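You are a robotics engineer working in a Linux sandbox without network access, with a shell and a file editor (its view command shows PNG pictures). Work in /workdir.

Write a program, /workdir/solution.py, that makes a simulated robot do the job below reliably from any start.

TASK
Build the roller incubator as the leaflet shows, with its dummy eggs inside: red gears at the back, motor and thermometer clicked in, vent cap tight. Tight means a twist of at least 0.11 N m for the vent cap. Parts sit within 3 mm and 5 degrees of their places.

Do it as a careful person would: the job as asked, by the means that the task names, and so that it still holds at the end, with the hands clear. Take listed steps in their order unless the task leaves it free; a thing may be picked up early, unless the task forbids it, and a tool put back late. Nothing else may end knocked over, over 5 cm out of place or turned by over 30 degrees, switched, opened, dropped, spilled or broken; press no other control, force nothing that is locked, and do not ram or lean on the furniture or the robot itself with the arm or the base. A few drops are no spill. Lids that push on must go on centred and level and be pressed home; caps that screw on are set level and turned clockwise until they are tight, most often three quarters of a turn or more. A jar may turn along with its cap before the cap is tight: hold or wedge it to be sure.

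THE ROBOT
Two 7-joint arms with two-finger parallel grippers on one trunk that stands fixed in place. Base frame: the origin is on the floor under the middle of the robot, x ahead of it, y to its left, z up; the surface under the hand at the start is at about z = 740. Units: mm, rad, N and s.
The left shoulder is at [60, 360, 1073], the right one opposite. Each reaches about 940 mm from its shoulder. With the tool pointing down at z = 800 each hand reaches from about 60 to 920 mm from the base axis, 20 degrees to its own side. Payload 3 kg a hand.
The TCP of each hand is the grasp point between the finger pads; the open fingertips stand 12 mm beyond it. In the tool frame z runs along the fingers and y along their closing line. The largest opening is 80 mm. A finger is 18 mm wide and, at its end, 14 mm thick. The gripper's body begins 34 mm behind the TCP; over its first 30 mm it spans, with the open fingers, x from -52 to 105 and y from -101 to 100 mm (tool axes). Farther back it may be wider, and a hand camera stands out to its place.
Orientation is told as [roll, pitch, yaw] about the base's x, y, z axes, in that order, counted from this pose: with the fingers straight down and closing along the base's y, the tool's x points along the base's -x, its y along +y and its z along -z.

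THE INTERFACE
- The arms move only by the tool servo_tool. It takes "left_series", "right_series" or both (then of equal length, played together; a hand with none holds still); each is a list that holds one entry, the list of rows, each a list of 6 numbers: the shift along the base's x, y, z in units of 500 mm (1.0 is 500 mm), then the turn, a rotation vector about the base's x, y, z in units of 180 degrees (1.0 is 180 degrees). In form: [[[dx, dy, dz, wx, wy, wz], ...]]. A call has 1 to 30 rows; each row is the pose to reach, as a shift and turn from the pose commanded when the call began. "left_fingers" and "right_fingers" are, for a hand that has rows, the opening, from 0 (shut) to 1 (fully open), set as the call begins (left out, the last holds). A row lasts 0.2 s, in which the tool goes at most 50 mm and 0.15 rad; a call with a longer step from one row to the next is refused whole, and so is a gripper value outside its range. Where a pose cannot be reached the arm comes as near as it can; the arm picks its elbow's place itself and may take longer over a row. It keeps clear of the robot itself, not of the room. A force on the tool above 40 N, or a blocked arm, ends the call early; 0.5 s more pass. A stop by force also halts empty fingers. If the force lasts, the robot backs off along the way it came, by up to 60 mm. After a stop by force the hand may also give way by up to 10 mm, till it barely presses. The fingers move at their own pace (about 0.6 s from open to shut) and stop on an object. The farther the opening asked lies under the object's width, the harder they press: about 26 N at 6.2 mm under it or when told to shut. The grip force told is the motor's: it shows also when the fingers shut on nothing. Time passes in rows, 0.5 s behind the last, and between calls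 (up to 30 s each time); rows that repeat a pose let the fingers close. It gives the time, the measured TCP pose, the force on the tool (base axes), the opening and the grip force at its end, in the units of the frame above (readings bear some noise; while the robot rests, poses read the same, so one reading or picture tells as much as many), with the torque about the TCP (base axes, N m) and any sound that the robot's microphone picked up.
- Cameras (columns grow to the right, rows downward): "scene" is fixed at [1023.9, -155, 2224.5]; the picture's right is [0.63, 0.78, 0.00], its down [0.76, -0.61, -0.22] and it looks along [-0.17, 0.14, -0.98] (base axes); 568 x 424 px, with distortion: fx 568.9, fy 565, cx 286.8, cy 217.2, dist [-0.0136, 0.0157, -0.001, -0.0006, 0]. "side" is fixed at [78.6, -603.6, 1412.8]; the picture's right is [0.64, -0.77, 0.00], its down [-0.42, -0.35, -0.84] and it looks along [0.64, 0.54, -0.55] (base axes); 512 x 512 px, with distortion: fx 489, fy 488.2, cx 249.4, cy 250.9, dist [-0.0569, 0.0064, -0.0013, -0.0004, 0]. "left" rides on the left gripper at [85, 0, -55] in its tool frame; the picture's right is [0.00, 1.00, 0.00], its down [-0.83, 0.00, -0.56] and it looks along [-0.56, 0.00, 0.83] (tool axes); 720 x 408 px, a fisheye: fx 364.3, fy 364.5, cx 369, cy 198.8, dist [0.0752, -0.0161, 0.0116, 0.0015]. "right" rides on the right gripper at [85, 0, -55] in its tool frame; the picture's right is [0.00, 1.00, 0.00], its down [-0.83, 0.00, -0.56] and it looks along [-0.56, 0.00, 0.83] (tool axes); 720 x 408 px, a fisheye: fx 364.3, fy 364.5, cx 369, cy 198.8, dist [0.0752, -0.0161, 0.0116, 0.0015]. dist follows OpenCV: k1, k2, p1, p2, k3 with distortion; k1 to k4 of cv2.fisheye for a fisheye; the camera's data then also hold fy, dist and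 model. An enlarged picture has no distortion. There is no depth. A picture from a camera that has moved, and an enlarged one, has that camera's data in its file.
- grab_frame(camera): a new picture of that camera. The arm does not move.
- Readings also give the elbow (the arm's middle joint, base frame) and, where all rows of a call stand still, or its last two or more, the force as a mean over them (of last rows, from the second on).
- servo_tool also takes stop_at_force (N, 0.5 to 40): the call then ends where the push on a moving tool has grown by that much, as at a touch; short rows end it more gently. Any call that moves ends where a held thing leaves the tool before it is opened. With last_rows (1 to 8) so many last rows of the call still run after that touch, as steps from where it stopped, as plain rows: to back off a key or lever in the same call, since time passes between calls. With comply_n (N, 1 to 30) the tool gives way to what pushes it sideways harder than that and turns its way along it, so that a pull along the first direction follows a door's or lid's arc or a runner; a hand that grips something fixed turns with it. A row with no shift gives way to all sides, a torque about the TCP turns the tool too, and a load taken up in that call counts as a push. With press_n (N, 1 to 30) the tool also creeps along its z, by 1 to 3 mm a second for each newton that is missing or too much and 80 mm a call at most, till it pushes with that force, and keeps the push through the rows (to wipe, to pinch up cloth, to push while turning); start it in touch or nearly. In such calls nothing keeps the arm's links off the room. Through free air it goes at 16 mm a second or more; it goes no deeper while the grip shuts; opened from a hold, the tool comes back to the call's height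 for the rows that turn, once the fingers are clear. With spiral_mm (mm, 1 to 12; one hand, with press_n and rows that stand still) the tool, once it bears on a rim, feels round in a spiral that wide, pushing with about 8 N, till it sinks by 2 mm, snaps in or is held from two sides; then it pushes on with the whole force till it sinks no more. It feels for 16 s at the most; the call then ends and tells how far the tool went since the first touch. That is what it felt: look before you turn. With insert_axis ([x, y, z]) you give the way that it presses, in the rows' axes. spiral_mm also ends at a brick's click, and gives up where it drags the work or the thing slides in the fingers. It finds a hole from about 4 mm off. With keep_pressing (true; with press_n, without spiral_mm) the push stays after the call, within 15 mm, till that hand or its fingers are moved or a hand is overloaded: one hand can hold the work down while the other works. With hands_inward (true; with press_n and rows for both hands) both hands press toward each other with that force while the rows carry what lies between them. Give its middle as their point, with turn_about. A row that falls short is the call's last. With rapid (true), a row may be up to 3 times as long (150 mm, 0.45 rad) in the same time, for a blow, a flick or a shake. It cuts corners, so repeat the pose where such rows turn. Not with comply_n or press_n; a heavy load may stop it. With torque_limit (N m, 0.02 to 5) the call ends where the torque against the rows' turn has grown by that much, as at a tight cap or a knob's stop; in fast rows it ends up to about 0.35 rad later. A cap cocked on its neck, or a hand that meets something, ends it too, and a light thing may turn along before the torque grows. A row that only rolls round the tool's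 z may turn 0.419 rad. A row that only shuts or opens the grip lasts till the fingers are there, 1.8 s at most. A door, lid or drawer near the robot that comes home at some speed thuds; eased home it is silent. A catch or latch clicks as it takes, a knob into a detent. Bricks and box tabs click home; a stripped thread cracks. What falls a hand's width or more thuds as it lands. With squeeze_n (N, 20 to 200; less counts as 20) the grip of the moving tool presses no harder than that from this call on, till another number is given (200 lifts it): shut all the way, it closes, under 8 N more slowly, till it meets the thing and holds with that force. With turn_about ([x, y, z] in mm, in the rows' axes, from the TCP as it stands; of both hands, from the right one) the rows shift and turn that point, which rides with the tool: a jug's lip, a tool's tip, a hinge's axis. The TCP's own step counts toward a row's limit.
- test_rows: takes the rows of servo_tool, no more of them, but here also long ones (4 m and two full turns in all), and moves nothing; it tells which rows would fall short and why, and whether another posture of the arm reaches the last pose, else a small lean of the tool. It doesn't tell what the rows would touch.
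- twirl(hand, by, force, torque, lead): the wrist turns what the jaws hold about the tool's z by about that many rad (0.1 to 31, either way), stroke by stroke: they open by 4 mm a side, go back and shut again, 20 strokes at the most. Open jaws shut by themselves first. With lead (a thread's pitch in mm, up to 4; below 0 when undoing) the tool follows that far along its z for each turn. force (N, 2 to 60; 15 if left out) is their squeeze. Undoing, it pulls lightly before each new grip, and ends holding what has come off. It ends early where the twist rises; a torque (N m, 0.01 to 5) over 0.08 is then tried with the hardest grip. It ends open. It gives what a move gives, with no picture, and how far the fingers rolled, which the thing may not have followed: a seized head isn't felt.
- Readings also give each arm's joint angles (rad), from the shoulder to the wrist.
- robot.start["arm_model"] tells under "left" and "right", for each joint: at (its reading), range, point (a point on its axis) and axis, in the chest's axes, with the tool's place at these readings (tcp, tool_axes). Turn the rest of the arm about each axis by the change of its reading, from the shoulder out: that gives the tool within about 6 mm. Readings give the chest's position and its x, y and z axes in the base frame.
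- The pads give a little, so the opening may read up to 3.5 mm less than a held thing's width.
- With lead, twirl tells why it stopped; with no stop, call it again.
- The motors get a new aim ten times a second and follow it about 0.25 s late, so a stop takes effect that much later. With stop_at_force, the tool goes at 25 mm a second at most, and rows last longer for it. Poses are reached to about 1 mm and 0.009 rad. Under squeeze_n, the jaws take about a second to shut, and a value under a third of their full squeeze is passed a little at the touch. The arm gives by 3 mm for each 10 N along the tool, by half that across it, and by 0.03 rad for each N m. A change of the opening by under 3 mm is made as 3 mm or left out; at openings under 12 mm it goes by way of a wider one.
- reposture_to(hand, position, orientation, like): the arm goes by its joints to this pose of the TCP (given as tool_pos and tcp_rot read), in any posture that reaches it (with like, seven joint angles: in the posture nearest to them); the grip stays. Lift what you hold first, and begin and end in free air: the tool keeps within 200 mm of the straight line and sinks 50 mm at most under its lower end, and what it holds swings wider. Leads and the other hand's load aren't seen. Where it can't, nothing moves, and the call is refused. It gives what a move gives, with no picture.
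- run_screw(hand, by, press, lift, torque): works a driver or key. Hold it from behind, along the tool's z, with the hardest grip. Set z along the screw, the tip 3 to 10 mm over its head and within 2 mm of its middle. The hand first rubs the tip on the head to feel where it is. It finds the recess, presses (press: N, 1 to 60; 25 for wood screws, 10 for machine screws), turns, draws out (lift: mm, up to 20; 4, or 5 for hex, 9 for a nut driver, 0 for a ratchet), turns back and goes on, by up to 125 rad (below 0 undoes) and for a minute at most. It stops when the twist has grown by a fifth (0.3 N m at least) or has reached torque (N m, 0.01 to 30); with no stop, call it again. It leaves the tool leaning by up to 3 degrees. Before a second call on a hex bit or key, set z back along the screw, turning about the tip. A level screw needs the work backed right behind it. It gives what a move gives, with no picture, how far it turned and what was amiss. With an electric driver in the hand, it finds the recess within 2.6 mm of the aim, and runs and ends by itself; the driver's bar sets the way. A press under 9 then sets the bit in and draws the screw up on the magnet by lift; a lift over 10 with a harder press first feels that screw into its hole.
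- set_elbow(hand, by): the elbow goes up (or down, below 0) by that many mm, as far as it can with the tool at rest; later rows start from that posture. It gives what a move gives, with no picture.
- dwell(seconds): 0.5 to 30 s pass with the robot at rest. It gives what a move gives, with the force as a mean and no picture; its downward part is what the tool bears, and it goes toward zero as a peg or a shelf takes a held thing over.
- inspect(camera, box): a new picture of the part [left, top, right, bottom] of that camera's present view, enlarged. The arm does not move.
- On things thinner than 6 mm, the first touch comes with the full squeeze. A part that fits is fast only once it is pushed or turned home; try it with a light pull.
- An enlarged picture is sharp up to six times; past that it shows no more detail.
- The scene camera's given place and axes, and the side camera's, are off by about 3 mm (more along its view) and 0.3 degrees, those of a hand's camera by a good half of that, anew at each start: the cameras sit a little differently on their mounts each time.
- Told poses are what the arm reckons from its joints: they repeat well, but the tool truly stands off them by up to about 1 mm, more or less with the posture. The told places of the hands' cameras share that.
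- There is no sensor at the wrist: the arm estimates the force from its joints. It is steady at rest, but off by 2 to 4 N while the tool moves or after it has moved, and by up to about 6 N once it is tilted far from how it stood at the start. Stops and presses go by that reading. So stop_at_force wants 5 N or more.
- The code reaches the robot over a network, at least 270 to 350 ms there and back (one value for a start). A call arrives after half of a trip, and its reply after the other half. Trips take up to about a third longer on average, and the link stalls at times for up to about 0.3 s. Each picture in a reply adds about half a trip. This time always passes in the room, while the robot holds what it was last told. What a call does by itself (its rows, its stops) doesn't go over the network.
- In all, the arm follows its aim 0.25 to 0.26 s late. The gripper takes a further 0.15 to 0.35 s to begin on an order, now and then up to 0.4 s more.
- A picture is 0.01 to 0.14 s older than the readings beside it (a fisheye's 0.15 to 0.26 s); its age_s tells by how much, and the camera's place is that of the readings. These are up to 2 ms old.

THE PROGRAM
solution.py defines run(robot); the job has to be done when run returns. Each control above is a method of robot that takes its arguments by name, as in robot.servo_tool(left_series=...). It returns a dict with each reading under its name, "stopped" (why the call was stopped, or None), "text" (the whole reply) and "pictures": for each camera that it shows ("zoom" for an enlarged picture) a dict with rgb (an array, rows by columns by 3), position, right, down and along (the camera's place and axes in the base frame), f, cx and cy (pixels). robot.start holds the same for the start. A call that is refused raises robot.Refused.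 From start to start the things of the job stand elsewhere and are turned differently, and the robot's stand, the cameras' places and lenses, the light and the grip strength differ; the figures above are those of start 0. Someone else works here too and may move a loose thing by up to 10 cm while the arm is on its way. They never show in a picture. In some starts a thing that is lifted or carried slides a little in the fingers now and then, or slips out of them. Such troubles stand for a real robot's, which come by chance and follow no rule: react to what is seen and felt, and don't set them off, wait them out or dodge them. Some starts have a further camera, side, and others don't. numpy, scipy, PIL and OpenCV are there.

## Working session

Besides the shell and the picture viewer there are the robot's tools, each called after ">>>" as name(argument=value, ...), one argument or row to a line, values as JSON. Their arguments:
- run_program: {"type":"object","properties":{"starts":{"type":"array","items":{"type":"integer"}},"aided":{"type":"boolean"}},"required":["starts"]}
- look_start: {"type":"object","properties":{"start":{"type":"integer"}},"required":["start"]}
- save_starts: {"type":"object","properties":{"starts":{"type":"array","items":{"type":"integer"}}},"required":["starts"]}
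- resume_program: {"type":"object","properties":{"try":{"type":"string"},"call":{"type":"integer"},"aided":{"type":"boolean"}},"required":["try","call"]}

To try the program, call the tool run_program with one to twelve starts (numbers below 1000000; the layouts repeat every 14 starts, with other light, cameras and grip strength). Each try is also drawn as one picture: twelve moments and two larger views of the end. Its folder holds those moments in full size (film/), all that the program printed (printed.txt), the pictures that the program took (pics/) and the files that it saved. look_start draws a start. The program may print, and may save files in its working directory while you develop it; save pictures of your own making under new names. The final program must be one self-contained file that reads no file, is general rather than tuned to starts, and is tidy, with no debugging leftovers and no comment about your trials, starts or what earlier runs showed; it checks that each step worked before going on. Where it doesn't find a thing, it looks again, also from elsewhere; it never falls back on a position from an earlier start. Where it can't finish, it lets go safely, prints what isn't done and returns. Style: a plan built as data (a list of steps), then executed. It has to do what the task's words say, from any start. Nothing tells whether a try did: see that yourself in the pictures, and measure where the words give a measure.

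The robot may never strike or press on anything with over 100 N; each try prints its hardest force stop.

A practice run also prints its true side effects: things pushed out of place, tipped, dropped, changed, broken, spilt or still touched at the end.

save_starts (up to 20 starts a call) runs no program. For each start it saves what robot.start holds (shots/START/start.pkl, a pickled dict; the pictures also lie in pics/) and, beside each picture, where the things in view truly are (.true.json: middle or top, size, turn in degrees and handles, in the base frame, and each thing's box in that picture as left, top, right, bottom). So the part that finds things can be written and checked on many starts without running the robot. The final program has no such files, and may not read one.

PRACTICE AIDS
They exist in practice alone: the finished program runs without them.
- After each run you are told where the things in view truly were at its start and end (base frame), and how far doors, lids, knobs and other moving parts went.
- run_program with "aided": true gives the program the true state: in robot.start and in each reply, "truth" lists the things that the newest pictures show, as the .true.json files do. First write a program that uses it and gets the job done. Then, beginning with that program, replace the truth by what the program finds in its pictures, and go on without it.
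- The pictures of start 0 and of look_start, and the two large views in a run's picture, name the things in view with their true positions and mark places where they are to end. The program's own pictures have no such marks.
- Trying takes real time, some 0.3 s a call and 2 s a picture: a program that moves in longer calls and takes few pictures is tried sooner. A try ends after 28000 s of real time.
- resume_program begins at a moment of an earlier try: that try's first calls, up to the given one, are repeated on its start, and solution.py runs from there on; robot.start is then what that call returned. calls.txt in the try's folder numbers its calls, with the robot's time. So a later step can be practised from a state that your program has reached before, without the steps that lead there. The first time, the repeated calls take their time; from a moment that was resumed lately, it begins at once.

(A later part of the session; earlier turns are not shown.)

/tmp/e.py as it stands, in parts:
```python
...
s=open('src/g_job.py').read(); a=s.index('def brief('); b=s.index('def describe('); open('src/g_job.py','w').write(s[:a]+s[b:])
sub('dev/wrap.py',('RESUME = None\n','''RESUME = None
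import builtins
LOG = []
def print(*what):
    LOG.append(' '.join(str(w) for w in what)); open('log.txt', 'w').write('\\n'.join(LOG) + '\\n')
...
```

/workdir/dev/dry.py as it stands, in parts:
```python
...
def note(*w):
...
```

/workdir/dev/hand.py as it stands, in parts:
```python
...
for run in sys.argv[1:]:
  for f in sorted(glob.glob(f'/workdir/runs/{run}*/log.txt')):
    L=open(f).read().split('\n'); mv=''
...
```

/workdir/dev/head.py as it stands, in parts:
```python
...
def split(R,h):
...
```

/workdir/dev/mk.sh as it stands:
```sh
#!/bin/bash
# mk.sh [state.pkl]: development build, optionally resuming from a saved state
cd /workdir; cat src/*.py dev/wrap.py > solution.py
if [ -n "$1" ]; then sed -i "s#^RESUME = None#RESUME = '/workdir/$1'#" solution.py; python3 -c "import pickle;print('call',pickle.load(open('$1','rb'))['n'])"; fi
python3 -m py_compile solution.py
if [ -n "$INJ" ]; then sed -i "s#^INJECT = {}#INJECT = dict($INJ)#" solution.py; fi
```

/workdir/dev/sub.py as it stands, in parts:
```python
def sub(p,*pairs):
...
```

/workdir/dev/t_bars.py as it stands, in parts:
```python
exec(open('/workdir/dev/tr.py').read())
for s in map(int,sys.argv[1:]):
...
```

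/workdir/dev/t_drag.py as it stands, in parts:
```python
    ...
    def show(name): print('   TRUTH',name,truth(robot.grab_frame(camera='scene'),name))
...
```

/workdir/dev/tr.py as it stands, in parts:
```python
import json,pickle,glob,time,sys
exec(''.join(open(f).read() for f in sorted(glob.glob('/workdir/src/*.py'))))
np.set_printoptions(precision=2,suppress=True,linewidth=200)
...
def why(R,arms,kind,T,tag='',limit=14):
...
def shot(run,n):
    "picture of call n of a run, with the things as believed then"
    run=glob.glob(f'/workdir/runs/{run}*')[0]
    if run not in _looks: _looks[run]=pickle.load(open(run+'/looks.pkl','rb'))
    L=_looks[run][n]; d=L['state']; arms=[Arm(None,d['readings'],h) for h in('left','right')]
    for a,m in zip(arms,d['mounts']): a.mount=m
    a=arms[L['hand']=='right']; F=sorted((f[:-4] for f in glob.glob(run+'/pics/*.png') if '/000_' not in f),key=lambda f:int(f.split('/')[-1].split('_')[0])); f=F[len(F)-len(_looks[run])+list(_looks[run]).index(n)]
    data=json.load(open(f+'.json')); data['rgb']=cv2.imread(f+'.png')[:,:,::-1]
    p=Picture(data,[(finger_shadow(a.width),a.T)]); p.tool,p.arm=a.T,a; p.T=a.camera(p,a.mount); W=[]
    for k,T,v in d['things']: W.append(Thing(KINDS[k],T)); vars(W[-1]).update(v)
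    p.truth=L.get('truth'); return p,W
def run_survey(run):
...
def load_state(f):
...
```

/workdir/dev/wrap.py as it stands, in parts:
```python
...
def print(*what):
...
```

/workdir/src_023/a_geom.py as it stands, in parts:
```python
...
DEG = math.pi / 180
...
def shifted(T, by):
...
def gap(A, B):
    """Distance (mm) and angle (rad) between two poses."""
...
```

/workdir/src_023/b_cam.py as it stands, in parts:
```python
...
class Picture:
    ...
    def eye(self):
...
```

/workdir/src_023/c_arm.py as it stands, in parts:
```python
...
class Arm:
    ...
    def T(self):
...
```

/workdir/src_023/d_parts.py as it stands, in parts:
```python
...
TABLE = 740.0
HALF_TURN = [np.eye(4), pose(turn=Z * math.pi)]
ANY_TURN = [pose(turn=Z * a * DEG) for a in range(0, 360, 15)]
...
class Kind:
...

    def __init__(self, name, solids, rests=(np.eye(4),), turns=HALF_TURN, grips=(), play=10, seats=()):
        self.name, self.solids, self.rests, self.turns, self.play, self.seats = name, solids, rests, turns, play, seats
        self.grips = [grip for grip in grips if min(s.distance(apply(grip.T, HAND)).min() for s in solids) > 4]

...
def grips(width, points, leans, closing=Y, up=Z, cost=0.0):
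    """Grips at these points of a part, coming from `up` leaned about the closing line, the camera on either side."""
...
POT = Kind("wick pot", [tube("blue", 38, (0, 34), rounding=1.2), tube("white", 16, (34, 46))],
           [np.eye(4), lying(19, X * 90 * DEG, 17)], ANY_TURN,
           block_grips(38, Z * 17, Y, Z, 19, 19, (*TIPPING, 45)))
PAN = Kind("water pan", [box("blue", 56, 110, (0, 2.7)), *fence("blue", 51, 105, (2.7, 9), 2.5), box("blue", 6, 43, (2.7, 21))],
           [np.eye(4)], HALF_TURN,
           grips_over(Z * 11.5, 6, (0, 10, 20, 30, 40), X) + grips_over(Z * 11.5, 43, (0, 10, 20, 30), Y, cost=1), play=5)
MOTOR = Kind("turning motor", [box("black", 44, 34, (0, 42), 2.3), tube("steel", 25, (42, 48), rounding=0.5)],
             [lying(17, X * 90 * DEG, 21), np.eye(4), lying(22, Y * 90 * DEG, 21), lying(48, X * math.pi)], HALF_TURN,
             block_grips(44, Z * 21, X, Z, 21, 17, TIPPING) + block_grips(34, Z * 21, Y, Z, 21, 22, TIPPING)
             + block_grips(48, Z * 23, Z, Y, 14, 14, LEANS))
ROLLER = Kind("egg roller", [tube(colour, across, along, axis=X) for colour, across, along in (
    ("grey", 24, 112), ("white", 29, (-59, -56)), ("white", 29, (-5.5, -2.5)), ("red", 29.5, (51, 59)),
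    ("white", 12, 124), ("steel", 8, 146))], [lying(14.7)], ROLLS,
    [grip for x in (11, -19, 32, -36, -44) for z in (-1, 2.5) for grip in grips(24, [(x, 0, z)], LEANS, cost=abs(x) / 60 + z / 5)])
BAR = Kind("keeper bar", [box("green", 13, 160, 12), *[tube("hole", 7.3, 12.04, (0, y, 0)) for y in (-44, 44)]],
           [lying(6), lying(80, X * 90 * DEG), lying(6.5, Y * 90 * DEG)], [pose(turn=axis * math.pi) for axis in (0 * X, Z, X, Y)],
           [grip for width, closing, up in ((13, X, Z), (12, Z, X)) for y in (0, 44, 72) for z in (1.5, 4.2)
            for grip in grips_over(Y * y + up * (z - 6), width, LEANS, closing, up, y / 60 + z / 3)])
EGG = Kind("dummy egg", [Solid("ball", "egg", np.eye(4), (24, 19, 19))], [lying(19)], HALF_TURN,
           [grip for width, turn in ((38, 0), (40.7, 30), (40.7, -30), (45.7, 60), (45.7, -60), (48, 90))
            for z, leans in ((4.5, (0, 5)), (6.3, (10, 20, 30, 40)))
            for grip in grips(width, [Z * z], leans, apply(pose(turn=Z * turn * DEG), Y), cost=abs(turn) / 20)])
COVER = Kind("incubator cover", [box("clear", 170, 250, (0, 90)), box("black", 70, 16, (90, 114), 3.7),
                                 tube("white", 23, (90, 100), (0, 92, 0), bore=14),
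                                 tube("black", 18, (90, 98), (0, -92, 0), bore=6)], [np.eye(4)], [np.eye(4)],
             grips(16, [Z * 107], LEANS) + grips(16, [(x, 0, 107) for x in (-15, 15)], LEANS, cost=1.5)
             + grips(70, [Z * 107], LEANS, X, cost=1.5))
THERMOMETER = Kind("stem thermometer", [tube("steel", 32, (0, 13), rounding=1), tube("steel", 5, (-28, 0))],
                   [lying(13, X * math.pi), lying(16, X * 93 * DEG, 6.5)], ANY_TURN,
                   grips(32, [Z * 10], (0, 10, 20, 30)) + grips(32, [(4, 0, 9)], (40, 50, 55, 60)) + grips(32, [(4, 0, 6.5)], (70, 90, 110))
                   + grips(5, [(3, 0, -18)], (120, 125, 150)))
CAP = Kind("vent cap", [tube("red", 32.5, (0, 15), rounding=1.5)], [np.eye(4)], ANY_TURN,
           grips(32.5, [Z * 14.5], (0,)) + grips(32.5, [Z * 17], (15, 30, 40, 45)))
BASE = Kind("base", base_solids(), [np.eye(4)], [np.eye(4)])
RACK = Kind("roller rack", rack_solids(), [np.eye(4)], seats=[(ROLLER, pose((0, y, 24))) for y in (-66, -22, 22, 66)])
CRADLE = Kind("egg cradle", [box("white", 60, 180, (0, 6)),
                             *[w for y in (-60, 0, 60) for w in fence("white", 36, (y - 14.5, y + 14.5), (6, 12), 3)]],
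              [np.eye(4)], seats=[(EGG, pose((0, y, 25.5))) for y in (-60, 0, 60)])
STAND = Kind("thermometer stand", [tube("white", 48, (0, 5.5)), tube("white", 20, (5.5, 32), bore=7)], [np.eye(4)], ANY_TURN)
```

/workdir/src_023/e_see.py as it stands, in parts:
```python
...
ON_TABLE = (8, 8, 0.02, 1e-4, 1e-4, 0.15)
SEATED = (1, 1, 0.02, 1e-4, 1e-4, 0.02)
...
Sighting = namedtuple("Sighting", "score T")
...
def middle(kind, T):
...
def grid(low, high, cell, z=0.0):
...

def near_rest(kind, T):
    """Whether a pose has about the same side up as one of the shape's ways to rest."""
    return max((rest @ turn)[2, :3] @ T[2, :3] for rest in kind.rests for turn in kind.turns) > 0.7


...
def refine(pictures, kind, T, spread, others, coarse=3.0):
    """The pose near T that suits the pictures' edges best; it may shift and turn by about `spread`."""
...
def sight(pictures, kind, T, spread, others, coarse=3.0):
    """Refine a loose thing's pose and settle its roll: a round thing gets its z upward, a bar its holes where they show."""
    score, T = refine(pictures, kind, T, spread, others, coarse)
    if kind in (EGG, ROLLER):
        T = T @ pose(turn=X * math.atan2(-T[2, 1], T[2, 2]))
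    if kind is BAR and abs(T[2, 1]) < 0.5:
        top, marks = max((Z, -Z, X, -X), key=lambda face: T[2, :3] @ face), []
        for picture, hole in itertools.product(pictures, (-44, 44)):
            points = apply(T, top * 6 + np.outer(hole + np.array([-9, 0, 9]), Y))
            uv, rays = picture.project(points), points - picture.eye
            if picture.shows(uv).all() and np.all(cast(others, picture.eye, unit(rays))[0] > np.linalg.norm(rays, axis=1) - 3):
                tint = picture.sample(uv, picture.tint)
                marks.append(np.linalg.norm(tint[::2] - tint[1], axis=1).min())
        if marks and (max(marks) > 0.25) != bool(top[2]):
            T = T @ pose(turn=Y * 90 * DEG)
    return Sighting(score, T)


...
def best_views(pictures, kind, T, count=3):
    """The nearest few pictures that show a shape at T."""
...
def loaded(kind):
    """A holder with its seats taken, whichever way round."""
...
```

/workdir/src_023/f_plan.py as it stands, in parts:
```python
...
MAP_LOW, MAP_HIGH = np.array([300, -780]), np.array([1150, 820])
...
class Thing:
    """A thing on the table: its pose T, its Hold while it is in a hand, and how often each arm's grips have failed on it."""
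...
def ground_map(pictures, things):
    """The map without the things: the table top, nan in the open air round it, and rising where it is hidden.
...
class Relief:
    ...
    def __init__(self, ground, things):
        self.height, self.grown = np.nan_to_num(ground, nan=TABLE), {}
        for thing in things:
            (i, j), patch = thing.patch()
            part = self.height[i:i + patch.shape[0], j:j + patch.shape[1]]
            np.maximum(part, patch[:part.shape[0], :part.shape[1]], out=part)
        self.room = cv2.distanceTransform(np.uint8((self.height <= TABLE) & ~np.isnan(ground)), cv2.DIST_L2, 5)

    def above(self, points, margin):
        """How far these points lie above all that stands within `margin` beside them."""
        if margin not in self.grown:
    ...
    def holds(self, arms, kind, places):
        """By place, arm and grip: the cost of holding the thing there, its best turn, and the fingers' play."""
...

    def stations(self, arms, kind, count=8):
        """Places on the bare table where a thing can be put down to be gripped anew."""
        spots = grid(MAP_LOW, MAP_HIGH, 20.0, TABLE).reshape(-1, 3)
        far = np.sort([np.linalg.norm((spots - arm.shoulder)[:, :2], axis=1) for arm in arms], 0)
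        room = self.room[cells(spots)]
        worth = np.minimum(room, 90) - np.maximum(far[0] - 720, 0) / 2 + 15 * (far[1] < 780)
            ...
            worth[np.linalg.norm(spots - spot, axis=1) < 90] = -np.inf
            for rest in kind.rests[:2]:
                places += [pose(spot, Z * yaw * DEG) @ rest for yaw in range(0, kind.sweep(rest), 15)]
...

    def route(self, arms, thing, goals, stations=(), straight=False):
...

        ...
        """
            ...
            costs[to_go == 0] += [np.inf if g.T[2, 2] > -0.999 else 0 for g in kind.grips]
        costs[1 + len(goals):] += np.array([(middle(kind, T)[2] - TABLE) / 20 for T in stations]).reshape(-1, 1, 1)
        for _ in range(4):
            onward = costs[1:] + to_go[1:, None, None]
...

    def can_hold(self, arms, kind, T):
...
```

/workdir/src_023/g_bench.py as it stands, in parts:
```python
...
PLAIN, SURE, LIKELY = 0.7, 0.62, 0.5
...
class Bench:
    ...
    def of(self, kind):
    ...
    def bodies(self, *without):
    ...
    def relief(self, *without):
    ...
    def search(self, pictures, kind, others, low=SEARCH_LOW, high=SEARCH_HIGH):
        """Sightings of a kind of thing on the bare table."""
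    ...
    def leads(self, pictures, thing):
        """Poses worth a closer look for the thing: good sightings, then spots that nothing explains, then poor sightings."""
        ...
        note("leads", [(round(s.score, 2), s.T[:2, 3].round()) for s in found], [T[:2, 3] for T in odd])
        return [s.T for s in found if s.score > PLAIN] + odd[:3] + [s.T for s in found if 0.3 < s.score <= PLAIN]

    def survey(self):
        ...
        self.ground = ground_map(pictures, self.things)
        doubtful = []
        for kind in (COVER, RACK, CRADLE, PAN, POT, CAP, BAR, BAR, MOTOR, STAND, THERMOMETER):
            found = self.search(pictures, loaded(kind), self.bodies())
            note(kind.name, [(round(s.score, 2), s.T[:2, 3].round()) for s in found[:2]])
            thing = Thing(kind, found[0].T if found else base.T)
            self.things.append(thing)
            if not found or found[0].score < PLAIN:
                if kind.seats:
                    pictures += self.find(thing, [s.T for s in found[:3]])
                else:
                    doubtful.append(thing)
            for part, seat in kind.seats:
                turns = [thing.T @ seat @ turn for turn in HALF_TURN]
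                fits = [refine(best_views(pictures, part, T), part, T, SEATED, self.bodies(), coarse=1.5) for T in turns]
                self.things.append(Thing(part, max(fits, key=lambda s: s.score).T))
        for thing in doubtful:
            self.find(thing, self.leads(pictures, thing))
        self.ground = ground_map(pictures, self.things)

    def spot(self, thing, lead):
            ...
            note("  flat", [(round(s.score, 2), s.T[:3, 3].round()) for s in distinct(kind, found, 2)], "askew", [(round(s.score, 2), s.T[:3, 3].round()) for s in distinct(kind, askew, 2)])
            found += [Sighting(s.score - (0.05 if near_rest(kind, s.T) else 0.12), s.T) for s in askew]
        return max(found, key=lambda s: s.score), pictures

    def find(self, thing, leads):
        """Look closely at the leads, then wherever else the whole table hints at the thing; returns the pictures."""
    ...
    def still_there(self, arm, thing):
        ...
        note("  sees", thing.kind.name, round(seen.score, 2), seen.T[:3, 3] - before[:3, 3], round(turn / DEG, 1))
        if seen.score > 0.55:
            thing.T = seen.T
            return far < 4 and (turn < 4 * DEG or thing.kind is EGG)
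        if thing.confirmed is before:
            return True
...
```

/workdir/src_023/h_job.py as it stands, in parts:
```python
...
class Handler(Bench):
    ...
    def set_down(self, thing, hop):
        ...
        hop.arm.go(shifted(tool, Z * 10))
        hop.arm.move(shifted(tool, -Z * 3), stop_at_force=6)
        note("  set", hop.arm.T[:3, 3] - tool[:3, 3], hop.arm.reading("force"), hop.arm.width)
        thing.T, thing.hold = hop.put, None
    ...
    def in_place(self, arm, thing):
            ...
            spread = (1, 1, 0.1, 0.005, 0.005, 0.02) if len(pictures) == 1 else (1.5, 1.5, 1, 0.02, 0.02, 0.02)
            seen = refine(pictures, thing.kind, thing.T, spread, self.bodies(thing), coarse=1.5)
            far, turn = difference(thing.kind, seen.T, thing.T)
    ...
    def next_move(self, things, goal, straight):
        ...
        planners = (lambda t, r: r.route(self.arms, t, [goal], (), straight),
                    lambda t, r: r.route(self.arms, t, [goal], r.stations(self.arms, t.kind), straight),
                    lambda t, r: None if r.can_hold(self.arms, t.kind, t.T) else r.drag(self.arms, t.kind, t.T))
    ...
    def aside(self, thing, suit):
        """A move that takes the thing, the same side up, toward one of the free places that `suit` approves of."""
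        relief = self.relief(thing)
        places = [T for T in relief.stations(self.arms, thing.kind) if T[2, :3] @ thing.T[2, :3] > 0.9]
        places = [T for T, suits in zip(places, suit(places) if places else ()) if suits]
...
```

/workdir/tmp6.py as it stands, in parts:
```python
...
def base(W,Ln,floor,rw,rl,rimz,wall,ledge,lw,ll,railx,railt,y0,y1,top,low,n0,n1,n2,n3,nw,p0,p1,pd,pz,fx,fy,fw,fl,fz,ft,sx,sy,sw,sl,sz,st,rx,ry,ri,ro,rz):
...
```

View /tmp/s.png

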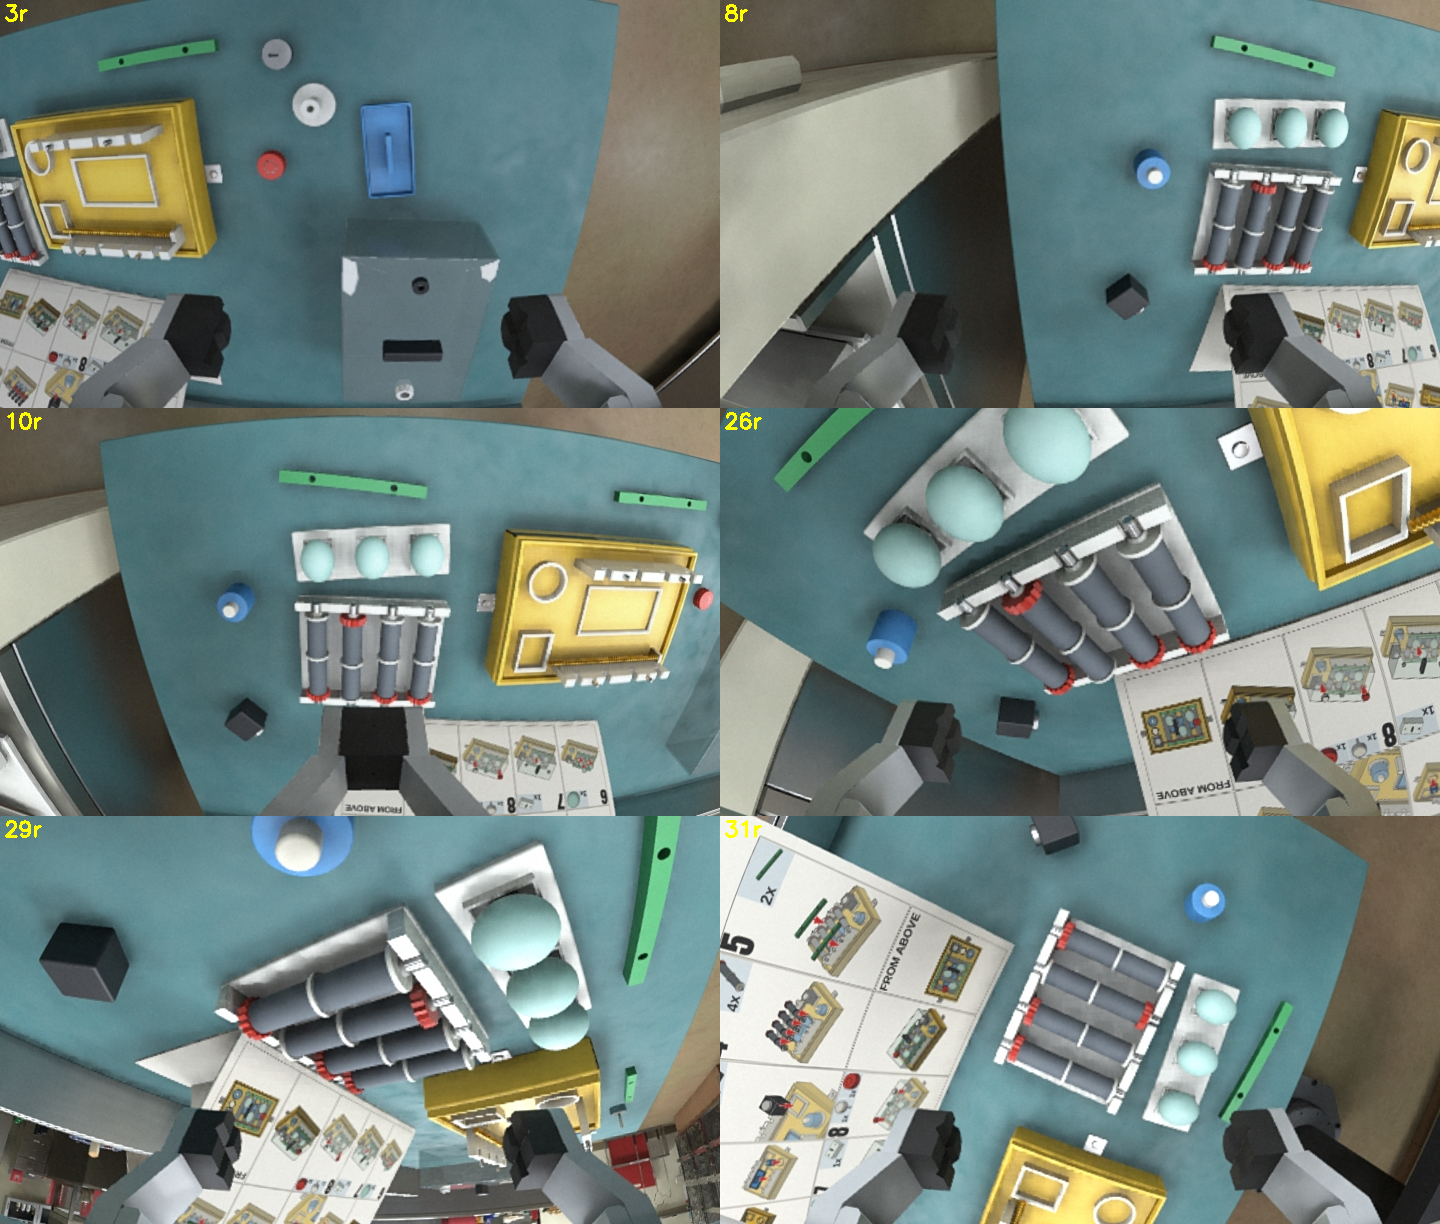

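```bash
cd /workdir && export OMP_NUM_THREADS=1 OPENBLAS_NUM_THREADS=1 && cat > dev/t_dir.py <<'EOF'
exec(open('/workdir/dev/tr.py').read().replace("for f in sorted(glob.glob('/workdir/src/*.py'))))","for f in sorted(glob.glob('/workdir/src/*.py'))).replace('        if marks and','        MARKS.append(max(marks,default=9))\\n        if marks and'))"))
import re
MARKS=[]
for run in sys.argv[1:]:
    log=open(glob.glob(f'/workdir/runs/{run}*')[0]+'/log.txt').read().split('\n'); line=run[-3:]+':'; step=None; MARKS.clear()
    for l in log:
        m=re.match(r'== (-?\d+)',l)
        if m: step=int(m[1])
        m=re.match(r' *(\d+) +(sees egg roller|left) ',l)
        if not m or step not in range(3,9) or step>6 and m[2]!='left': continue
        p,W=shot(run,int(m[1])); kind=ROLLER if step<7 else BAR
        w=min([w for w in W if w.kind is kind],key=lambda w:np.linalg.norm((w.T[:3,3]-p.tool[:3,3])[:2])); O=[v.body for v in W if v is not w]
        sp=ON_TABLE if m[2]!='left' else (1, 1, 0.1, 0.005, 0.005, 0.02)
        if kind is BAR: sight([p],BAR,w.T,sp,O,1.5); continue
        a,b=[refine([p],ROLLER,w.T@t,sp,O,3 if m[2]!='left' else 1.5).score for t in HALF_TURN]
        line+=f' {m[2][0]}{a*100:.0f}/{b*100:.0f}'
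    print(line,np.round(MARKS,2),flush=True)
EOF
python3 dev/t_dir.py 023_start10{0,1,2,3,4,5} > /tmp/a.txt & python3 dev/t_dir.py 023_start10{6,7,8,9} 023_start11{0,1} > /tmp/b.txt; wait; cat /tmp/a.txt /tmp/b.txt
```

```text
100: s69/56 l75/50 s74/56 l78/51 s77/57 l75/51 s79/43 s75/38 s75/47 l72/42 [0.7  0.88]
101: s79/59 l78/51 s79/45 s75/38 s74/37 l80/42 s57/79 s58/79 s46/70 s72/47 l75/50 s59/78 s58/79 s46/69 s69/48 l74/53 [0.73 1.54]
102: s71/56 l76/53 s74/58 l76/51 s77/57 l75/51 s78/44 s74/39 s74/36 l82/43 [0.63 0.68]
103: s71/56 l75/52 s74/58 l74/51 s74/55 l75/51 s79/43 s77/40 s74/44 l71/51 [0.61 0.89]
104: s73/55 l75/52 s76/58 l76/51 s78/57 l74/50 s78/42 s74/39 s73/43 l74/53 [0.76 0.92]
105: s74/54 l77/52 s76/56 l76/53 s80/50 l79/41 s79/43 s78/40 s71/44 l76/41 [0.63 0.99]
106: s77/47 l74/47 s78/54 l76/52 s76/43 s73/40 s73/46 l71/53 s77/58 s72/48 s75/38 l76/40 [0.75 0.89]
107: s72/56 l76/51 s75/57 l73/42 s76/57 l74/50 s80/43 s70/35 s79/51 l81/50 [0.71 0.72]
108: s75/57 l73/44 s70/57 l74/50 s79/44 s75/39 s71/40 l79/46 s78/65 s77/62 s70/48 l78/53 [0.89 1.16]
109: s71/56 l75/53 s77/59 l76/52 s74/57 l73/42 s78/42 s74/39 s76/38 l80/42 [0.73 0.76]
110: s72/57 l77/53 s75/57 l77/51 s75/55 l74/50 s79/45 s74/39 s73/36 l78/47 [0.81 0.67]
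111: s71/57 l78/52 s74/58 l78/51 s79/57 l73/51 s77/41 s73/37 s68/39 l79/47 [0.66 0.77]
```

```bash
cd /workdir && sed -n '120,172p' runs/023_start106/log.txt | cut -c1-150 | grep -v "TRUE-est.*tilt 0$"; sed -n '38,46p' runs/023_start103/log.txt | cut -c1-150; grep -h "^ *[0-9]* move.*via\|early" runs/023_*/log.txt | sed -E 's/^ *[0-9]+ //' | sed -E 's/ w[0-9.]+ \[[0-9]+\]//' | sort | uniq -c | sort -k3,4 | cut -c5-70 | paste - - | column -t -s$'\t'
```

```text
 244    TRUE-est [-1.2  0.5 -0.1] yaw -90.0 tilt 90
== 7 call 244 t=559 real=832
 244 move keeper bar l-30>-30 w13 [12] via [660. 640.]
 248   sees keeper bar 0.87 [ 0.   1.3 -0. ] 0.1
 252   grip False [-0.2  0.   0.3] 12.0 13 [ 1.1 -0.5  0.6]
      #255 servo_tool stopped: stopped in row 21 (left hand): the held thing left the tool [array([597. , 675.1, 832.4]), array([ 480.3, -400. , 1099.
Trying again, as the left arm was stopped: stopped in row 21 (left hand): the held thing left the tool; the commanded pose is now the measured one.
 267   flat [(0.67, array([628., 599., 746.])), (0.64, array([624., 602., 746.]))] askew [(0.82, array([655., 578., 746.])), (0.77, array([649., 582.,
 267 find keeper bar 0.77 [655.  577.9 746.3] [-0. -0.  1.]
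 267 move keeper bar l30>30 w13 [5]
 270   sees keeper bar 0.85 [-0.6 -0.3  0. ] 0.0
 274   grip False [-0.3  0.2 -0.5] 12.0 13 [ 1.6 -0.1  2.5]
 279   in hand 46 0.51 [0.8 0.  1.4] 0.0
 279   site 0.21 [-0.9 -0.5  0.1]
 281   set [ 0.3  0.5 -0.1] [0.5 0.3 0.2] 12.0
 286   left 0.77 [-0.2  0.7  0. ] [0. 0. 0.]
== 8 call 286 t=668 real=941
 286 move dummy egg r0>0 w38 [4] via [ 660. -380.]
 290   sees dummy egg 0.84 [ 0.3 -0.3 -0. ] 1.2
 294   grip False [-0.3 -0.4 -0. ] 36.4 38 [-0.4 -0.6  0.9]
 298   in hand 37 0.2 [-0.   0.  -0.7] 0.0
 298    TRUE-est [-0.1  1.  -1.2] yaw -91.0 tilt 90
 300   set [ 1.4 -0.2  1.2] [-0.7 -0.9  1.8] 36.4
 305   sees dummy egg 0.8 [ 1.7  0.3 -0. ] 0.3
 305 move dummy egg r0>0 w38 [3] via [ 780. -360.]
 307   sees dummy egg 0.84 [ 0.2  0.6 -0. ] 0.6
 311   grip False [-0.3  0.6  0.4] 36.4 38 [-1.5  0.   0.2]
 315   in hand 37 0.29 [0. 0. 0.] 0.0
 315    TRUE-est [-0.3  0.9 -0.1] yaw -90.0 tilt 90
 317   set [ 0.7 -0.3  0.6] [-1.6 -1.2  1.6] 36.4
 322   sees dummy egg 0.78 [0.9 0.3 0. ] 0.6
 322 move dummy egg r0>0 w38 [3] via [ 720. -300.]
 324   sees dummy egg 0.84 [-0.  -0.2 -0. ] 0.3
 328   grip False [ 0.1 -0.4 -0. ] 36.4 38 [-0.3 -1.2  1.6]
 332   in hand 38 0.26 [-0.   0.  -0.3] 0.0
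 332    TRUE-est [ 0.6  1.  -0.9] yaw -91.0 tilt 90
 334   set [ 0.5 -0.1  0.8] [-1.5 -0.3  1.6] 36.4
 339   sees dummy egg 0.83 [ 0.9  0.4 -0. ] 0.1
 339 move vent cap l0>0 w32.5 [3] via [660. 540.]
 343   sees vent cap 0.81 [-1.  -0.4  0. ] 0.0
 347   grip False [0.1 0.1 0.5] 32.0 32.5 [0.2 0.6 0.2]
 352   in hand 77 0.49 [0. 0. 0.] 0.0
 354   set [0.9 0.  0.1] [ 0.3 -0.3 -1.1] 32.0
 359   sees vent cap 0.87 [ 0.3 -0.5 -0. ] 0.0
 367 find keeper bar 0.84 [649.1  33.5 746. ] [-0. -0.  1.]
 367 move keeper bar l-20>-20 w13 [6]
 370   sees keeper bar 0.88 [-0.8 -0.4  0. ] 0.0
 374   grip False [ 0.4 -0.3  0.4] 12.4 13 [-0.3  0.7 -0.3]
  72   left 0.69 [0.  0.7 0.3] [ 0.   1.1 -0.1]
  72    TRUE-est [-0.8  1.3 -0.5] yaw -90.0 tilt 0
== 2 call 72 t=194 real=448
  72 move turning motor r0>0 w44 [10] via [ 605. -345.]
  75   sees turning motor 0.86 [ 0.7  0.4 -0. ] 0.4
  79   grip False [-0.5  0.2 -0.3] 44.0 44 [ 0.2 -0.5  0.7]
      #82 servo_tool stopped: stopped in row 8 (right hand): the held thing left the tool [array([ 479.9,  399.7, 1099.8]), array([ 679.2, -394.3,  78
Trying again, as the right arm was stopped: stopped in row 8 (right hand): the held thing left the tool; the commanded pose is now the measured one.
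  93 find turning motor 0.81 [ 734.1 -424.7  757. ] [ 0.9 -0.5  0. ]bash: column: command not found
```

```bash
cd /workdir && export OMP_NUM_THREADS=1 OPENBLAS_NUM_THREADS=1 && sed -n '14,32p' runs/023_start106/log.txt | cut -c1-150; python3 - <<'EOF'
exec(open('/workdir/dev/tr.py').read())
h=load_state('runs/023_start106/state8.pkl')
for t in h.things: print(t.kind.name,t.T[:3,3].round(),t.T[:2,1],t.done,end=' | ')
b=[t for t in h.of(BAR) if not t.done][0]; R=h.relief(b)
c=R.holds(h.arms,BAR,[b.T])[0][0]
print('\n',[(a,g,round(c[a,g],1),BAR.grips[g].T[:3,3].round()) for a,g in np.argwhere(np.isfinite(c))])
S=R.stations(h.arms,BAR); print({tuple(T[:2,3]) for T in S})
why(R,h.arms,BAR,b.T,limit=6)
EOF
grep -h "^ *[0-9]* move.*via\|early" runs/023_*/log.txt | sed -E 's/^ *[0-9]+ (move )?//' | sed -E 's/ w[0-9.]+ \[[0-9]+\]//' | awk '{$1="";print}' | sort | tr '\n' ';'
```

```text
== -1 call 23 t=70 real=306
  23 early keeper bar DRAG0 l20 [ -0. -20.]
  25   sees keeper bar 0.8 [-0.1  1.5  0. ] 0.1
  28   touch [ 0.2 -0.  -2. ] [0.6 1.4 4. ]
  29   slid [ -0. -20.   0.] [  0.3 -20.1  -2.1] [0.1 3.3 8.4]
  34   sees keeper bar 0.66 [11.9  4.   0. ] 90.0
  34 early incubator cover DRAG0 l40 [-19.  -5.]
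  36   sees incubator cover 0.83 [-0.3  1.3 -0. ] 0.0
  39   touch [ 0.2 -0.4 -0.9] [1.5 1.2 2.2]
  40   slid [-19.3  -5.2   0. ] [-18.1  -4.6  -0.8] [4.  2.8 7.3]
  45   sees incubator cover 0.81 [ 2.   0.9 -0. ] 0.1
== 0 call 45 t=141 real=402
  45 move wick pot r10>10 w38 [3]
  48   sees wick pot 0.79 [ 0.3  0.1 -0. ] 0.0
  52   grip False [ 0.5 -0.4 -0.5] 37.2 38 [-1.3 -0.8  0.6]
  57   in hand 90 0.49 [0.1 0.  0.3] 0.0
  57    TRUE-est [-0.   0.4  0.7] yaw 99.0 tilt 0
  57   site 0.42 [-0.2 -0.1 -0.2]
  59   set [ 1.   0.1 -0.1] [-1.  -0.9  1. ] 37.2
base [763. 145. 740.] [0. 1.] False | incubator cover [897. 532. 740.] [-1.    0.03] False | roller rack [ 839. -155.  740.] [-0.15 -0.99] False | egg roller [762. 237. 818.] [0. 1.] True | egg roller [763. 149. 818.] [0.01 1.  ] True | egg roller [764. 193. 818.] [-0.  1.] True | egg roller [764. 103. 818.] [-0.  1.] True | egg cradle [ 667. -151.  740.] [-0.06  1.  ] False | dummy egg [ 670. -211.  766.] [-0.04  1.  ] False | dummy egg [ 667. -152.  766.] [ 0.06 -1.  ] False | dummy egg [663. -91. 766.] [ 0.06 -1.  ] False | water pan [754. 171. 780.] [ 0.01 -1.  ] True | wick pot [718.  53. 780.] [ 0.87 -0.5 ] True | vent cap [741. 331. 740.] [-0.01  1.  ] False | keeper bar [831. 171. 831.] [ 0. -1.] True | keeper bar [649.  67. 746.] [-0.02  1.  ] False | turning motor [808.  52. 780.] [-0. -1.] True | thermometer stand [683. 421. 740.] [0.01 1.  ] False | stem thermometer [635. 372. 753.] [-1.    0.03] False | 
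 [(np.int64(0), np.int64(186), np.float64(2.1), array([12., 72.,  0.])), (np.int64(1), np.int64(187), np.float64(2.2), array([12., 72.,  0.]))]
{(np.float64(660.0), np.float64(540.0)), (np.float64(600.0), np.float64(200.0)), (np.float64(660.0), np.float64(-380.0)), (np.float64(620.0), np.float64(100.0)), (np.float64(620.0), np.float64(0.0)), (np.float64(760.0), np.float64(-380.0)), (np.float64(600.0), np.float64(-200.0)), (np.float64(660.0), np.float64(640.0))}
 keeper bar [649.06  66.97 746.01]
    l g186 at[12. 72.  0.] lean-10 yaw-89 fing4.2 hand5.1 link103 ik0.0 d636 q7 -0.8
    r g187 at[12. 72.  0.] lean10 yaw91 fing4.2 hand5.1 link103 ik0.0 d596 q7 -1.2
    l g168 at[ 8. 72.  0.] lean0 yaw-89 fing1.5 hand-2.1 link96 ik0.0 d616 q7 -1.0
    r g169 at[ 8. 72.  0.] lean-0 yaw91 fing1.5 hand-2.1 link96 ik0.0 d611 q7 -1.0
    l g170 at[ 9. 72.  0.] lean-10 yaw-89 fing1.5 hand2.4 link100 ik0.0 d637 q7 -0.8
    r g171 at[ 9. 72.  0.] lean10 yaw91 fing1.5 hand2.4 link100 ik0.0 d597 q7 -1.2
 bar l-20>-20 via [660. 480.]; bar l-20>-20 via [660. 480.]; bar l-20>-20 via [660. 500.]; bar l-20>-20 via [660. 540.]; bar l-30>-30 via [660. 640.]; bar l10>10 via [660. 400.]; bar l30>30 via [640. 420.]; bar r-30>-30 via [ 760. -460.]; bar r10>10 via [ 780. -460.]; cap l-15>-15 via [660. 440.]; cap l0>0 via [660. 540.]; cap l30>30 via [760. 460.]; cap l30>30 via [760. 520.]; cover l-40>-40 via [720. 540.]; cover l20>20 via [760. 440.]; cover l30>30 via [840. 540.]; egg r0>0 via [ 660. -380.]; egg r0>0 via [ 720. -300.]; egg r0>0 via [ 780. -360.]; egg r0>0 via [620. 0.]; incubator cover DRAG0 l20 [-39. 10.]; incubator cover DRAG0 l40 [-19. -5.]; incubator cover DRAG0 l40 [-28. -28.]; keeper bar DRAG0 l0 [ -0. -70.]; keeper bar DRAG0 l0 [-18. 68.]; keeper bar DRAG0 l0 [-35. 20.]; keeper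 bar DRAG0 l0 [10. 39.]; keeper bar DRAG0 l20 [ -0. -20.]; keeper bar DRAG0 r-30 [-20. 35.]; keeper bar DRAG0 r0 [-19. -5.]; motor r-30>-30 via [ 615. -340.]; motor r0>0 via [ 605. -345.]; motor r0>0 via [ 605. -405.]; motor r10>10 via [ 620. -339.]; motor r20>20 via [ 650. -438.]; motor r20>20 via [ 765. -480.]; motor r35>-55 via [600. -20.]; roller r0>0 via [ 620. -100.]; roller r0>0 via [ 620. -120.]; roller r0>0 via [ 660. -420.]; roller r0>0 via [ 660. -420.]; roller r0>0 via [ 660. -420.]; roller r0>0 via [ 660. -420.]; roller r0>0 via [ 660. -420.]; roller r0>0 via [ 660. -420.]; roller r0>0 via [ 660. -460.]; roller r0>0 via [ 660. -460.]; roller r0>0 via [ 660. -460.]; roller r0>0 via [ 660. -460.]; roller r0>0 via [ 660. -520.]; roller r0>0 via [ 660. -520.]; roller r10>10 via [ 620. -180.]; roller r10>10 via [600. -20.]; roller r14>10 via [ 780. -360.]; roller r14>10 via [600. -20.]; thermometer l-55>32 via [658. 506.]; thermometer l-55>32 via [658. 506.]; thermometer l-55>32 via [658. 666.]; thermometer l-55>32 via [660. 386.]; thermometer l-55>32 via [660. 446.]; thermometer l-55>32 via [660. 446.]; thermometer l-55>32 via [660. 446.]; thermometer l-55>32 via [660. 446.]; thermometer l-55>32 via [660. 446.]; thermometer l-55>32 via [660. 446.]; thermometer l-55>32 via [660. 446.]; thermometer r-55>32 via [ 654. -523.]; thermometer r-55>32 via [ 655. -465.]; turning motor DRAG0 r30 [-70. 0.];
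```

```bash
cd /workdir && export OMP_NUM_THREADS=1 OPENBLAS_NUM_THREADS=1 && python3 - <<'EOF'
exec(open('/workdir/dev/sub.py').read())
sub('src/e_see.py',
('''    """Refine a loose thing's pose and settle its roll: a round thing gets its z upward, a bar its holes where they show."""
    score, T = refine(pictures, kind, T, spread, others, coarse)
''','''    """Refine a pose and settle what the outline leaves open: a roller's red end, a round thing's roll, a bar's holes."""
    score, T = max((refine(pictures, kind, T @ turn, spread, others, coarse) for turn in HALF_TURN[:1 + (kind is ROLLER)]),
                   key=lambda s: s.score)
'''),
('''def near_rest(kind, T):
    """Whether a pose has about the same side up as one of the shape's ways to rest."""
    return max((rest @ turn)[2, :3] @ T[2, :3] for rest in kind.rests for turn in kind.turns) > 0.7
''','''def same_side_up(kind, A, B):
    return max((A @ turn)[2, :3] @ B[2, :3] for turn in kind.turns) > 0.8
'''))
sub('src/f_plan.py',
('''    def stations(self, arms, kind, count=8):
        """Places on the bare table where a thing can be put down to be gripped anew."""
        spots = grid(MAP_LOW, MAP_HIGH, 20.0, TABLE).reshape(-1, 3)
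''','''    def stations(self, arms, thing, count=8):
        """Places on the bare table where a thing can be put down to be gripped anew."""
        kind, spots = thing.kind, grid(MAP_LOW, MAP_HIGH, 20.0, TABLE).reshape(-1, 3)
        rests = kind.rests[:2] + [rest for rest in kind.rests[2:] if same_side_up(kind, rest, thing.T)]
'''),
('for rest in kind.rests[:2]:','for rest in rests:'),
('''        costs[1 + len(goals):] += np.array([(middle(kind, T)[2] - TABLE) / 20 for T in stations]).reshape(-1, 1, 1)
''','''        for k, T in enumerate(stations, 1 + len(goals)):
            costs[k] += (middle(kind, T)[2] - TABLE) / 20 + gap(T, thing.T)[0] / 800
'''))
sub('src/g_bench.py',
('''            found += [Sighting(s.score - (0.05 if near_rest(kind, s.T) else 0.12), s.T) for s in askew]
''','''            found += [Sighting(score - (0.05 if any(same_side_up(kind, rest, T) for rest in kind.rests) else 0.12), T)
                      for score, T in askew]
'''),
('''        return [s.T for s in found if s.score > PLAIN] + odd[:3] + [s.T for s in found if 0.3 < s.score <= PLAIN]
''','''        good = LIKELY if thing.kind.seats else PLAIN
        return [s.T for s in found if s.score > good] + odd[:3] + [s.T for s in found if 0.3 < s.score <= good]
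'''),
('''        doubtful = []
        for kind in (COVER, RACK, CRADLE, PAN, POT, CAP, BAR, BAR, MOTOR, STAND, THERMOMETER):
            found = self.search(pictures, loaded(kind), self.bodies())
            note(kind.name, [(round(s.score, 2), s.T[:2, 3].round()) for s in found[:2]])
            thing = Thing(kind, found[0].T if found else base.T)
            self.things.append(thing)
            if not found or found[0].score < PLAIN:
                if kind.seats:
                    pictures += self.find(thing, [s.T for s in found[:3]])
                else:
                    doubtful.append(thing)
            for part, seat in kind.seats:
                turns = [thing.T @ seat @ turn for turn in HALF_TURN]
                fits = [refine(best_views(pictures, part, T), part, T, SEATED, self.bodies(), coarse=1.5) for T in turns]
                self.things.append(Thing(part, max(fits, key=lambda s: s.score).T))
        for thing in doubtful:
            self.find(thing, self.leads(pictures, thing))
        self.ground = ground_map(pictures, self.things)
''','''        doubtful = [kind for kind in KIT if not self.take_in(kind, pictures, False)]
        for kind in doubtful:
            self.take_in(kind, pictures, True)
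        self.ground = ground_map(pictures, self.things)

    def take_in(self, kind, pictures, insist):
        """Add a thing of this kind and what it holds, if the pictures show it plainly or, insisting, close ones do."""
        found = self.search(pictures, loaded(kind), self.bodies())
        note(kind.name, [(round(s.score, 2), s.T[:2, 3].round()) for s in found[:2]])
        plain = bool(found) and found[0].score > PLAIN
        if plain or insist:
            thing = Thing(kind, found[0].T if found else self.things[0].T)
            self.things.append(thing)
            if not plain:
                self.ground = ground_map(pictures, self.things)
                pictures += self.find(thing, self.leads(pictures, thing))
            for part, seat in kind.seats:
                T = thing.T @ seat
                self.things.append(Thing(part, sight(best_views(pictures, part, T), part, T, SEATED, self.bodies(), 1.5).T))
        return plain
'''),
('''        if seen.score > 0.55:
            thing.T = seen.T
            return far < 4 and (turn < 4 * DEG or thing.kind is EGG)
''','''        unmoved = far < 4 and (turn < 4 * DEG or thing.kind is EGG)
        if seen.score > (0.55 if unmoved else 0.75):
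            thing.T = seen.T
            return unmoved
'''))
sub('src/d_parts.py',
('''bore=7)], [np.eye(4)], ANY_TURN)
''','''bore=7)], [np.eye(4)], ANY_TURN)
KIT = [COVER, RACK, CRADLE, PAN, POT, CAP, BAR, BAR, MOTOR, STAND, THERMOMETER]
'''),
('''def __init__(self, name, solids, rests=(np.eye(4),), turns''','''def __init__(self, name, solids, rests=(), turns'''))
sub('src/h_job.py',
('seen = refine(pictures, thing.kind, thing.T, spread','seen = sight(pictures, thing.kind, thing.T, spread'),
('''            arm.move(shifted(tool, -Z * 3), stop_at_force=6)
            note("  set", arm.T''','''            arm.move(shifted(tool, -Z * 3), pace=3, stop_at_force=6)
            note("  set", arm.T'''),
('r.stations(self.arms, t.kind), straight)','r.stations(self.arms, t), straight)'),
('''        for thing in things:
            for other in self.things:
                if other.kind.grips and not other.done and 0 < gap(other.T, thing.T)[0] < 300 \\
                        and self.relief(thing, other).can_hold(self.arms, thing.kind, thing.T):
                    move = self.aside(other, lambda places: [gap(T, thing.T)[0] > 320 for T in places])
                    if move:
                        return other, move
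''','''        for thing, other in itertools.product(things, self.things):
            if other.kind.grips and not other.done and 0 < gap(other.T, thing.T)[0] < 300:
                freed = self.relief(thing, other)
                if freed.can_hold(self.arms, thing.kind, thing.T) and planners[1](thing, freed):
                    move = self.aside(other, lambda places: [gap(T, thing.T)[0] > 320 for T in places])
                    if move:
                        return other, move
'''),
('relief.stations(self.arms, thing.kind) if T[2, :3] @ thing.T[2, :3] > 0.9]','relief.stations(self.arms, thing) if same_side_up(thing.kind, T, thing.T)]'))
EOF
cp /tmp/dry.txt /tmp/dry_old.txt; python3 dev/dry.py 0 1 2 3 4 5 6 > /tmp/a.txt 2>&1 & python3 dev/dry.py 7 8 9 10 11 12 13 > /tmp/b.txt 2>&1; wait; cat /tmp/a.txt /tmp/b.txt > /tmp/dry.txt; python3 - <<'EOF'
import re,difflib
for a,b in zip(open('/tmp/dry_old.txt'),open('/tmp/dry.txt')):
    A,B=[[re.sub(r' ?\[\d+\]| \d+s$','',x.strip()) for x in l.split('|')] for l in (a,b)]
    print(A[0],[(A[i:j],B[k:l]) for op,i,j,k,l in difflib.SequenceMatcher(None,A,B).get_opcodes() if op!='equal'],b.split()[-1])
EOF
```

```text
0: [(['the r-43>50'], ['the l-53>40'])] 18s
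1: [] 14s
2: [(['mot r-55>35'], ['mot r-50>40']), (['bar r10 viaz12', 'bar r20z10'], ['bar l-10 viaz12', 'bar l-20z10'])] 10s
3: [] 17s
4: [] 23s
5: [] 10s
6: [] 20s
7: [] 10s
8: [(['bar l-30z10'], ['bar l30z10'])] 29s
9: [] 15s
10: [(['rol r-20'], ['rol r20'])] 13s
11: [(['rol r-20'], ['rol r-10']), (['the r-55>32 via', 'the r-43>50'], ['the l-55>32 via', 'the l-53>40'])] 23s
12: [(['mot r10 via'], ['mot r-10 via']), (['rol r-20'], ['rol l20'])] 17s
13: [(['cov l10'], ['cov l0'])] 9s
```

```bash
cd /workdir && export OMP_NUM_THREADS=1 OPENBLAS_NUM_THREADS=1 && grep -h "^ *[0-9]* \(incubator cover\|roller rack\|egg cradle\|water pan\|wick pot\|vent cap\|keeper bar\|turning motor\|thermometer stand\|stem thermometer\) \[" runs/023_*/log.txt | sed -E 's/^ *[0-9]+ ([a-z]+ [a-z]+) \[\(([0-9.]+).*/\1 \2/' | awk '{k=$1" "$2; s[k]=s[k]" "$3} END{for(k in s) print k":"s[k]}'; cat > dev/t_take.py <<'EOF'
exec(open('/workdir/dev/tr.py').read())
for run in sys.argv[1:]:
    t0=time.time(); arms,P,B=run_survey(run); line=run[-3:]+':'
    def note(*w):
        global line
        if w[0]!='leads': line+=f' {w[0].split()[-1][:4]} '+'/'.join(f'{s:.2f}' for s,_ in w[1])
    h=Handler.__new__(Handler); h.arms=arms; h.things=[Thing(BASE,B)]; h.ground=ground_map(P,h.things); h.find=lambda *a:[]; h.leads=lambda *a:[]
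    for k in [k for k in KIT if not h.take_in(k,P,False)]: line+=' |'; h.take_in(k,P,True)
    print(line,[int(t.T[0,0]>0) for t in h.of(ROLLER)],f'{time.time()-t0:.0f}s',flush=True)
EOF
python3 dev/t_take.py 023_start101 023_start104 > /tmp/a.txt & python3 dev/t_take.py 023_start105 023_start106 > /tmp/b.txt; wait; cat /tmp/a.txt /tmp/b.txt
```

```text
egg cradle: 0.75 0.65 0.77 0.76 0.76 0.74 0.75 0.78 0.77 0.77 0.76 0.76
water pan: 0.77 0.77 0.78 0.78 0.79 0.79 0.79 0.8 0.8 0.76 0.79 0.8
stem thermometer: 0.86 0.87 0.86 0.85 0.82 0.87 0.87 0.87 0.88 0.86 0.87 0.86
thermometer stand: 0.79 0.83 0.81 0.8 0.77 0.82 0.82 0.82 0.82 0.81 0.81 0.81
wick pot: 0.8 0.75 0.79 0.76 0.75 0.78 0.77 0.79 0.78 0.79 0.78 0.76
keeper bar: 0.85 0.86 0.87 0.84 0.86 0.85 0.86 0.83 0.86 0.83 0.87 0.85 0.85 0.8 0.87 0.84 0.88 0.84 0.85 0.83 0.88 0.84 0.84 0.84
incubator cover: 0.81 0.42 0.81 0.85 0.84 0.83 0.81 0.84 0.85 0.84 0.82 0.85
turning motor: 0.81 0.84 0.83 0.84 0.81 0.81 0.8 0.83 0.81 0.85 0.82 0.83
vent cap: 0.83 0.83 0.87 0.83 0.83 0.83 0.84 0.87 0.85 0.82 0.86 0.87
roller rack: 0.71 0.52 0.76 0.76 0.79 0.77 0.76 0.76 0.76 0.79 0.74 0.77
101: cove 0.42/0.39 rack 0.78/0.53 crad 0.76/0.58 pan 0.77/0.47 pot 0.78/0.36 cap 0.83/0.40 bar 0.87/0.85 bar 0.85/0.45 moto 0.85/0.75 stan 0.83/0.38 ther 0.87/0.50 | cove 0.84/0.65 [1, 0, 1, 1] 56s
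104: cove 0.84/0.53 rack 0.79/0.53 crad 0.76/0.54 pan 0.79/0.51 pot 0.75/0.38 cap 0.83 bar 0.86/0.80 bar 0.83/0.20 moto 0.81/0.67 stan 0.77/0.37 ther 0.82/0.52 [1, 1, 0, 1] 48s
105: cove 0.83/0.47 rack 0.77/0.59 crad 0.74/0.57 pan 0.79/0.55 pot 0.78/0.38 cap 0.83/0.25 bar 0.87/0.85 bar 0.85/0.33 moto 0.81/0.71 stan 0.82/0.36 ther 0.87/0.49 [1, 1, 0, 1] 43s
106: cove 0.81/0.45 rack 0.76/0.56 crad 0.75/0.52 pan 0.79/0.50 pot 0.77/0.36 cap 0.84/0.29 bar 0.85/0.80 bar 0.80/0.32 moto 0.80/0.70 stan 0.82/0.37 ther 0.87/0.53 [1, 1, 0, 1] 51s
```

```bash
cd /workdir && INJ="pot=.3,pan=.3,motor=.3,roller=.12,bar=.25,egg=.2,cover=.25,thermometer=.25,cap=.35" dev/mk.sh && grep -n "^INJECT\|^RESUME" solution.py; df -h /workdir | tail -1
```

```text
1733:RESUME = None
1734:INJECT = dict(pot=.3,pan=.3,motor=.3,roller=.12,bar=.25,egg=.2,cover=.25,thermometer=.25,cap=.35)
/dev/vda        252G  2.7G   79G   4% /
```

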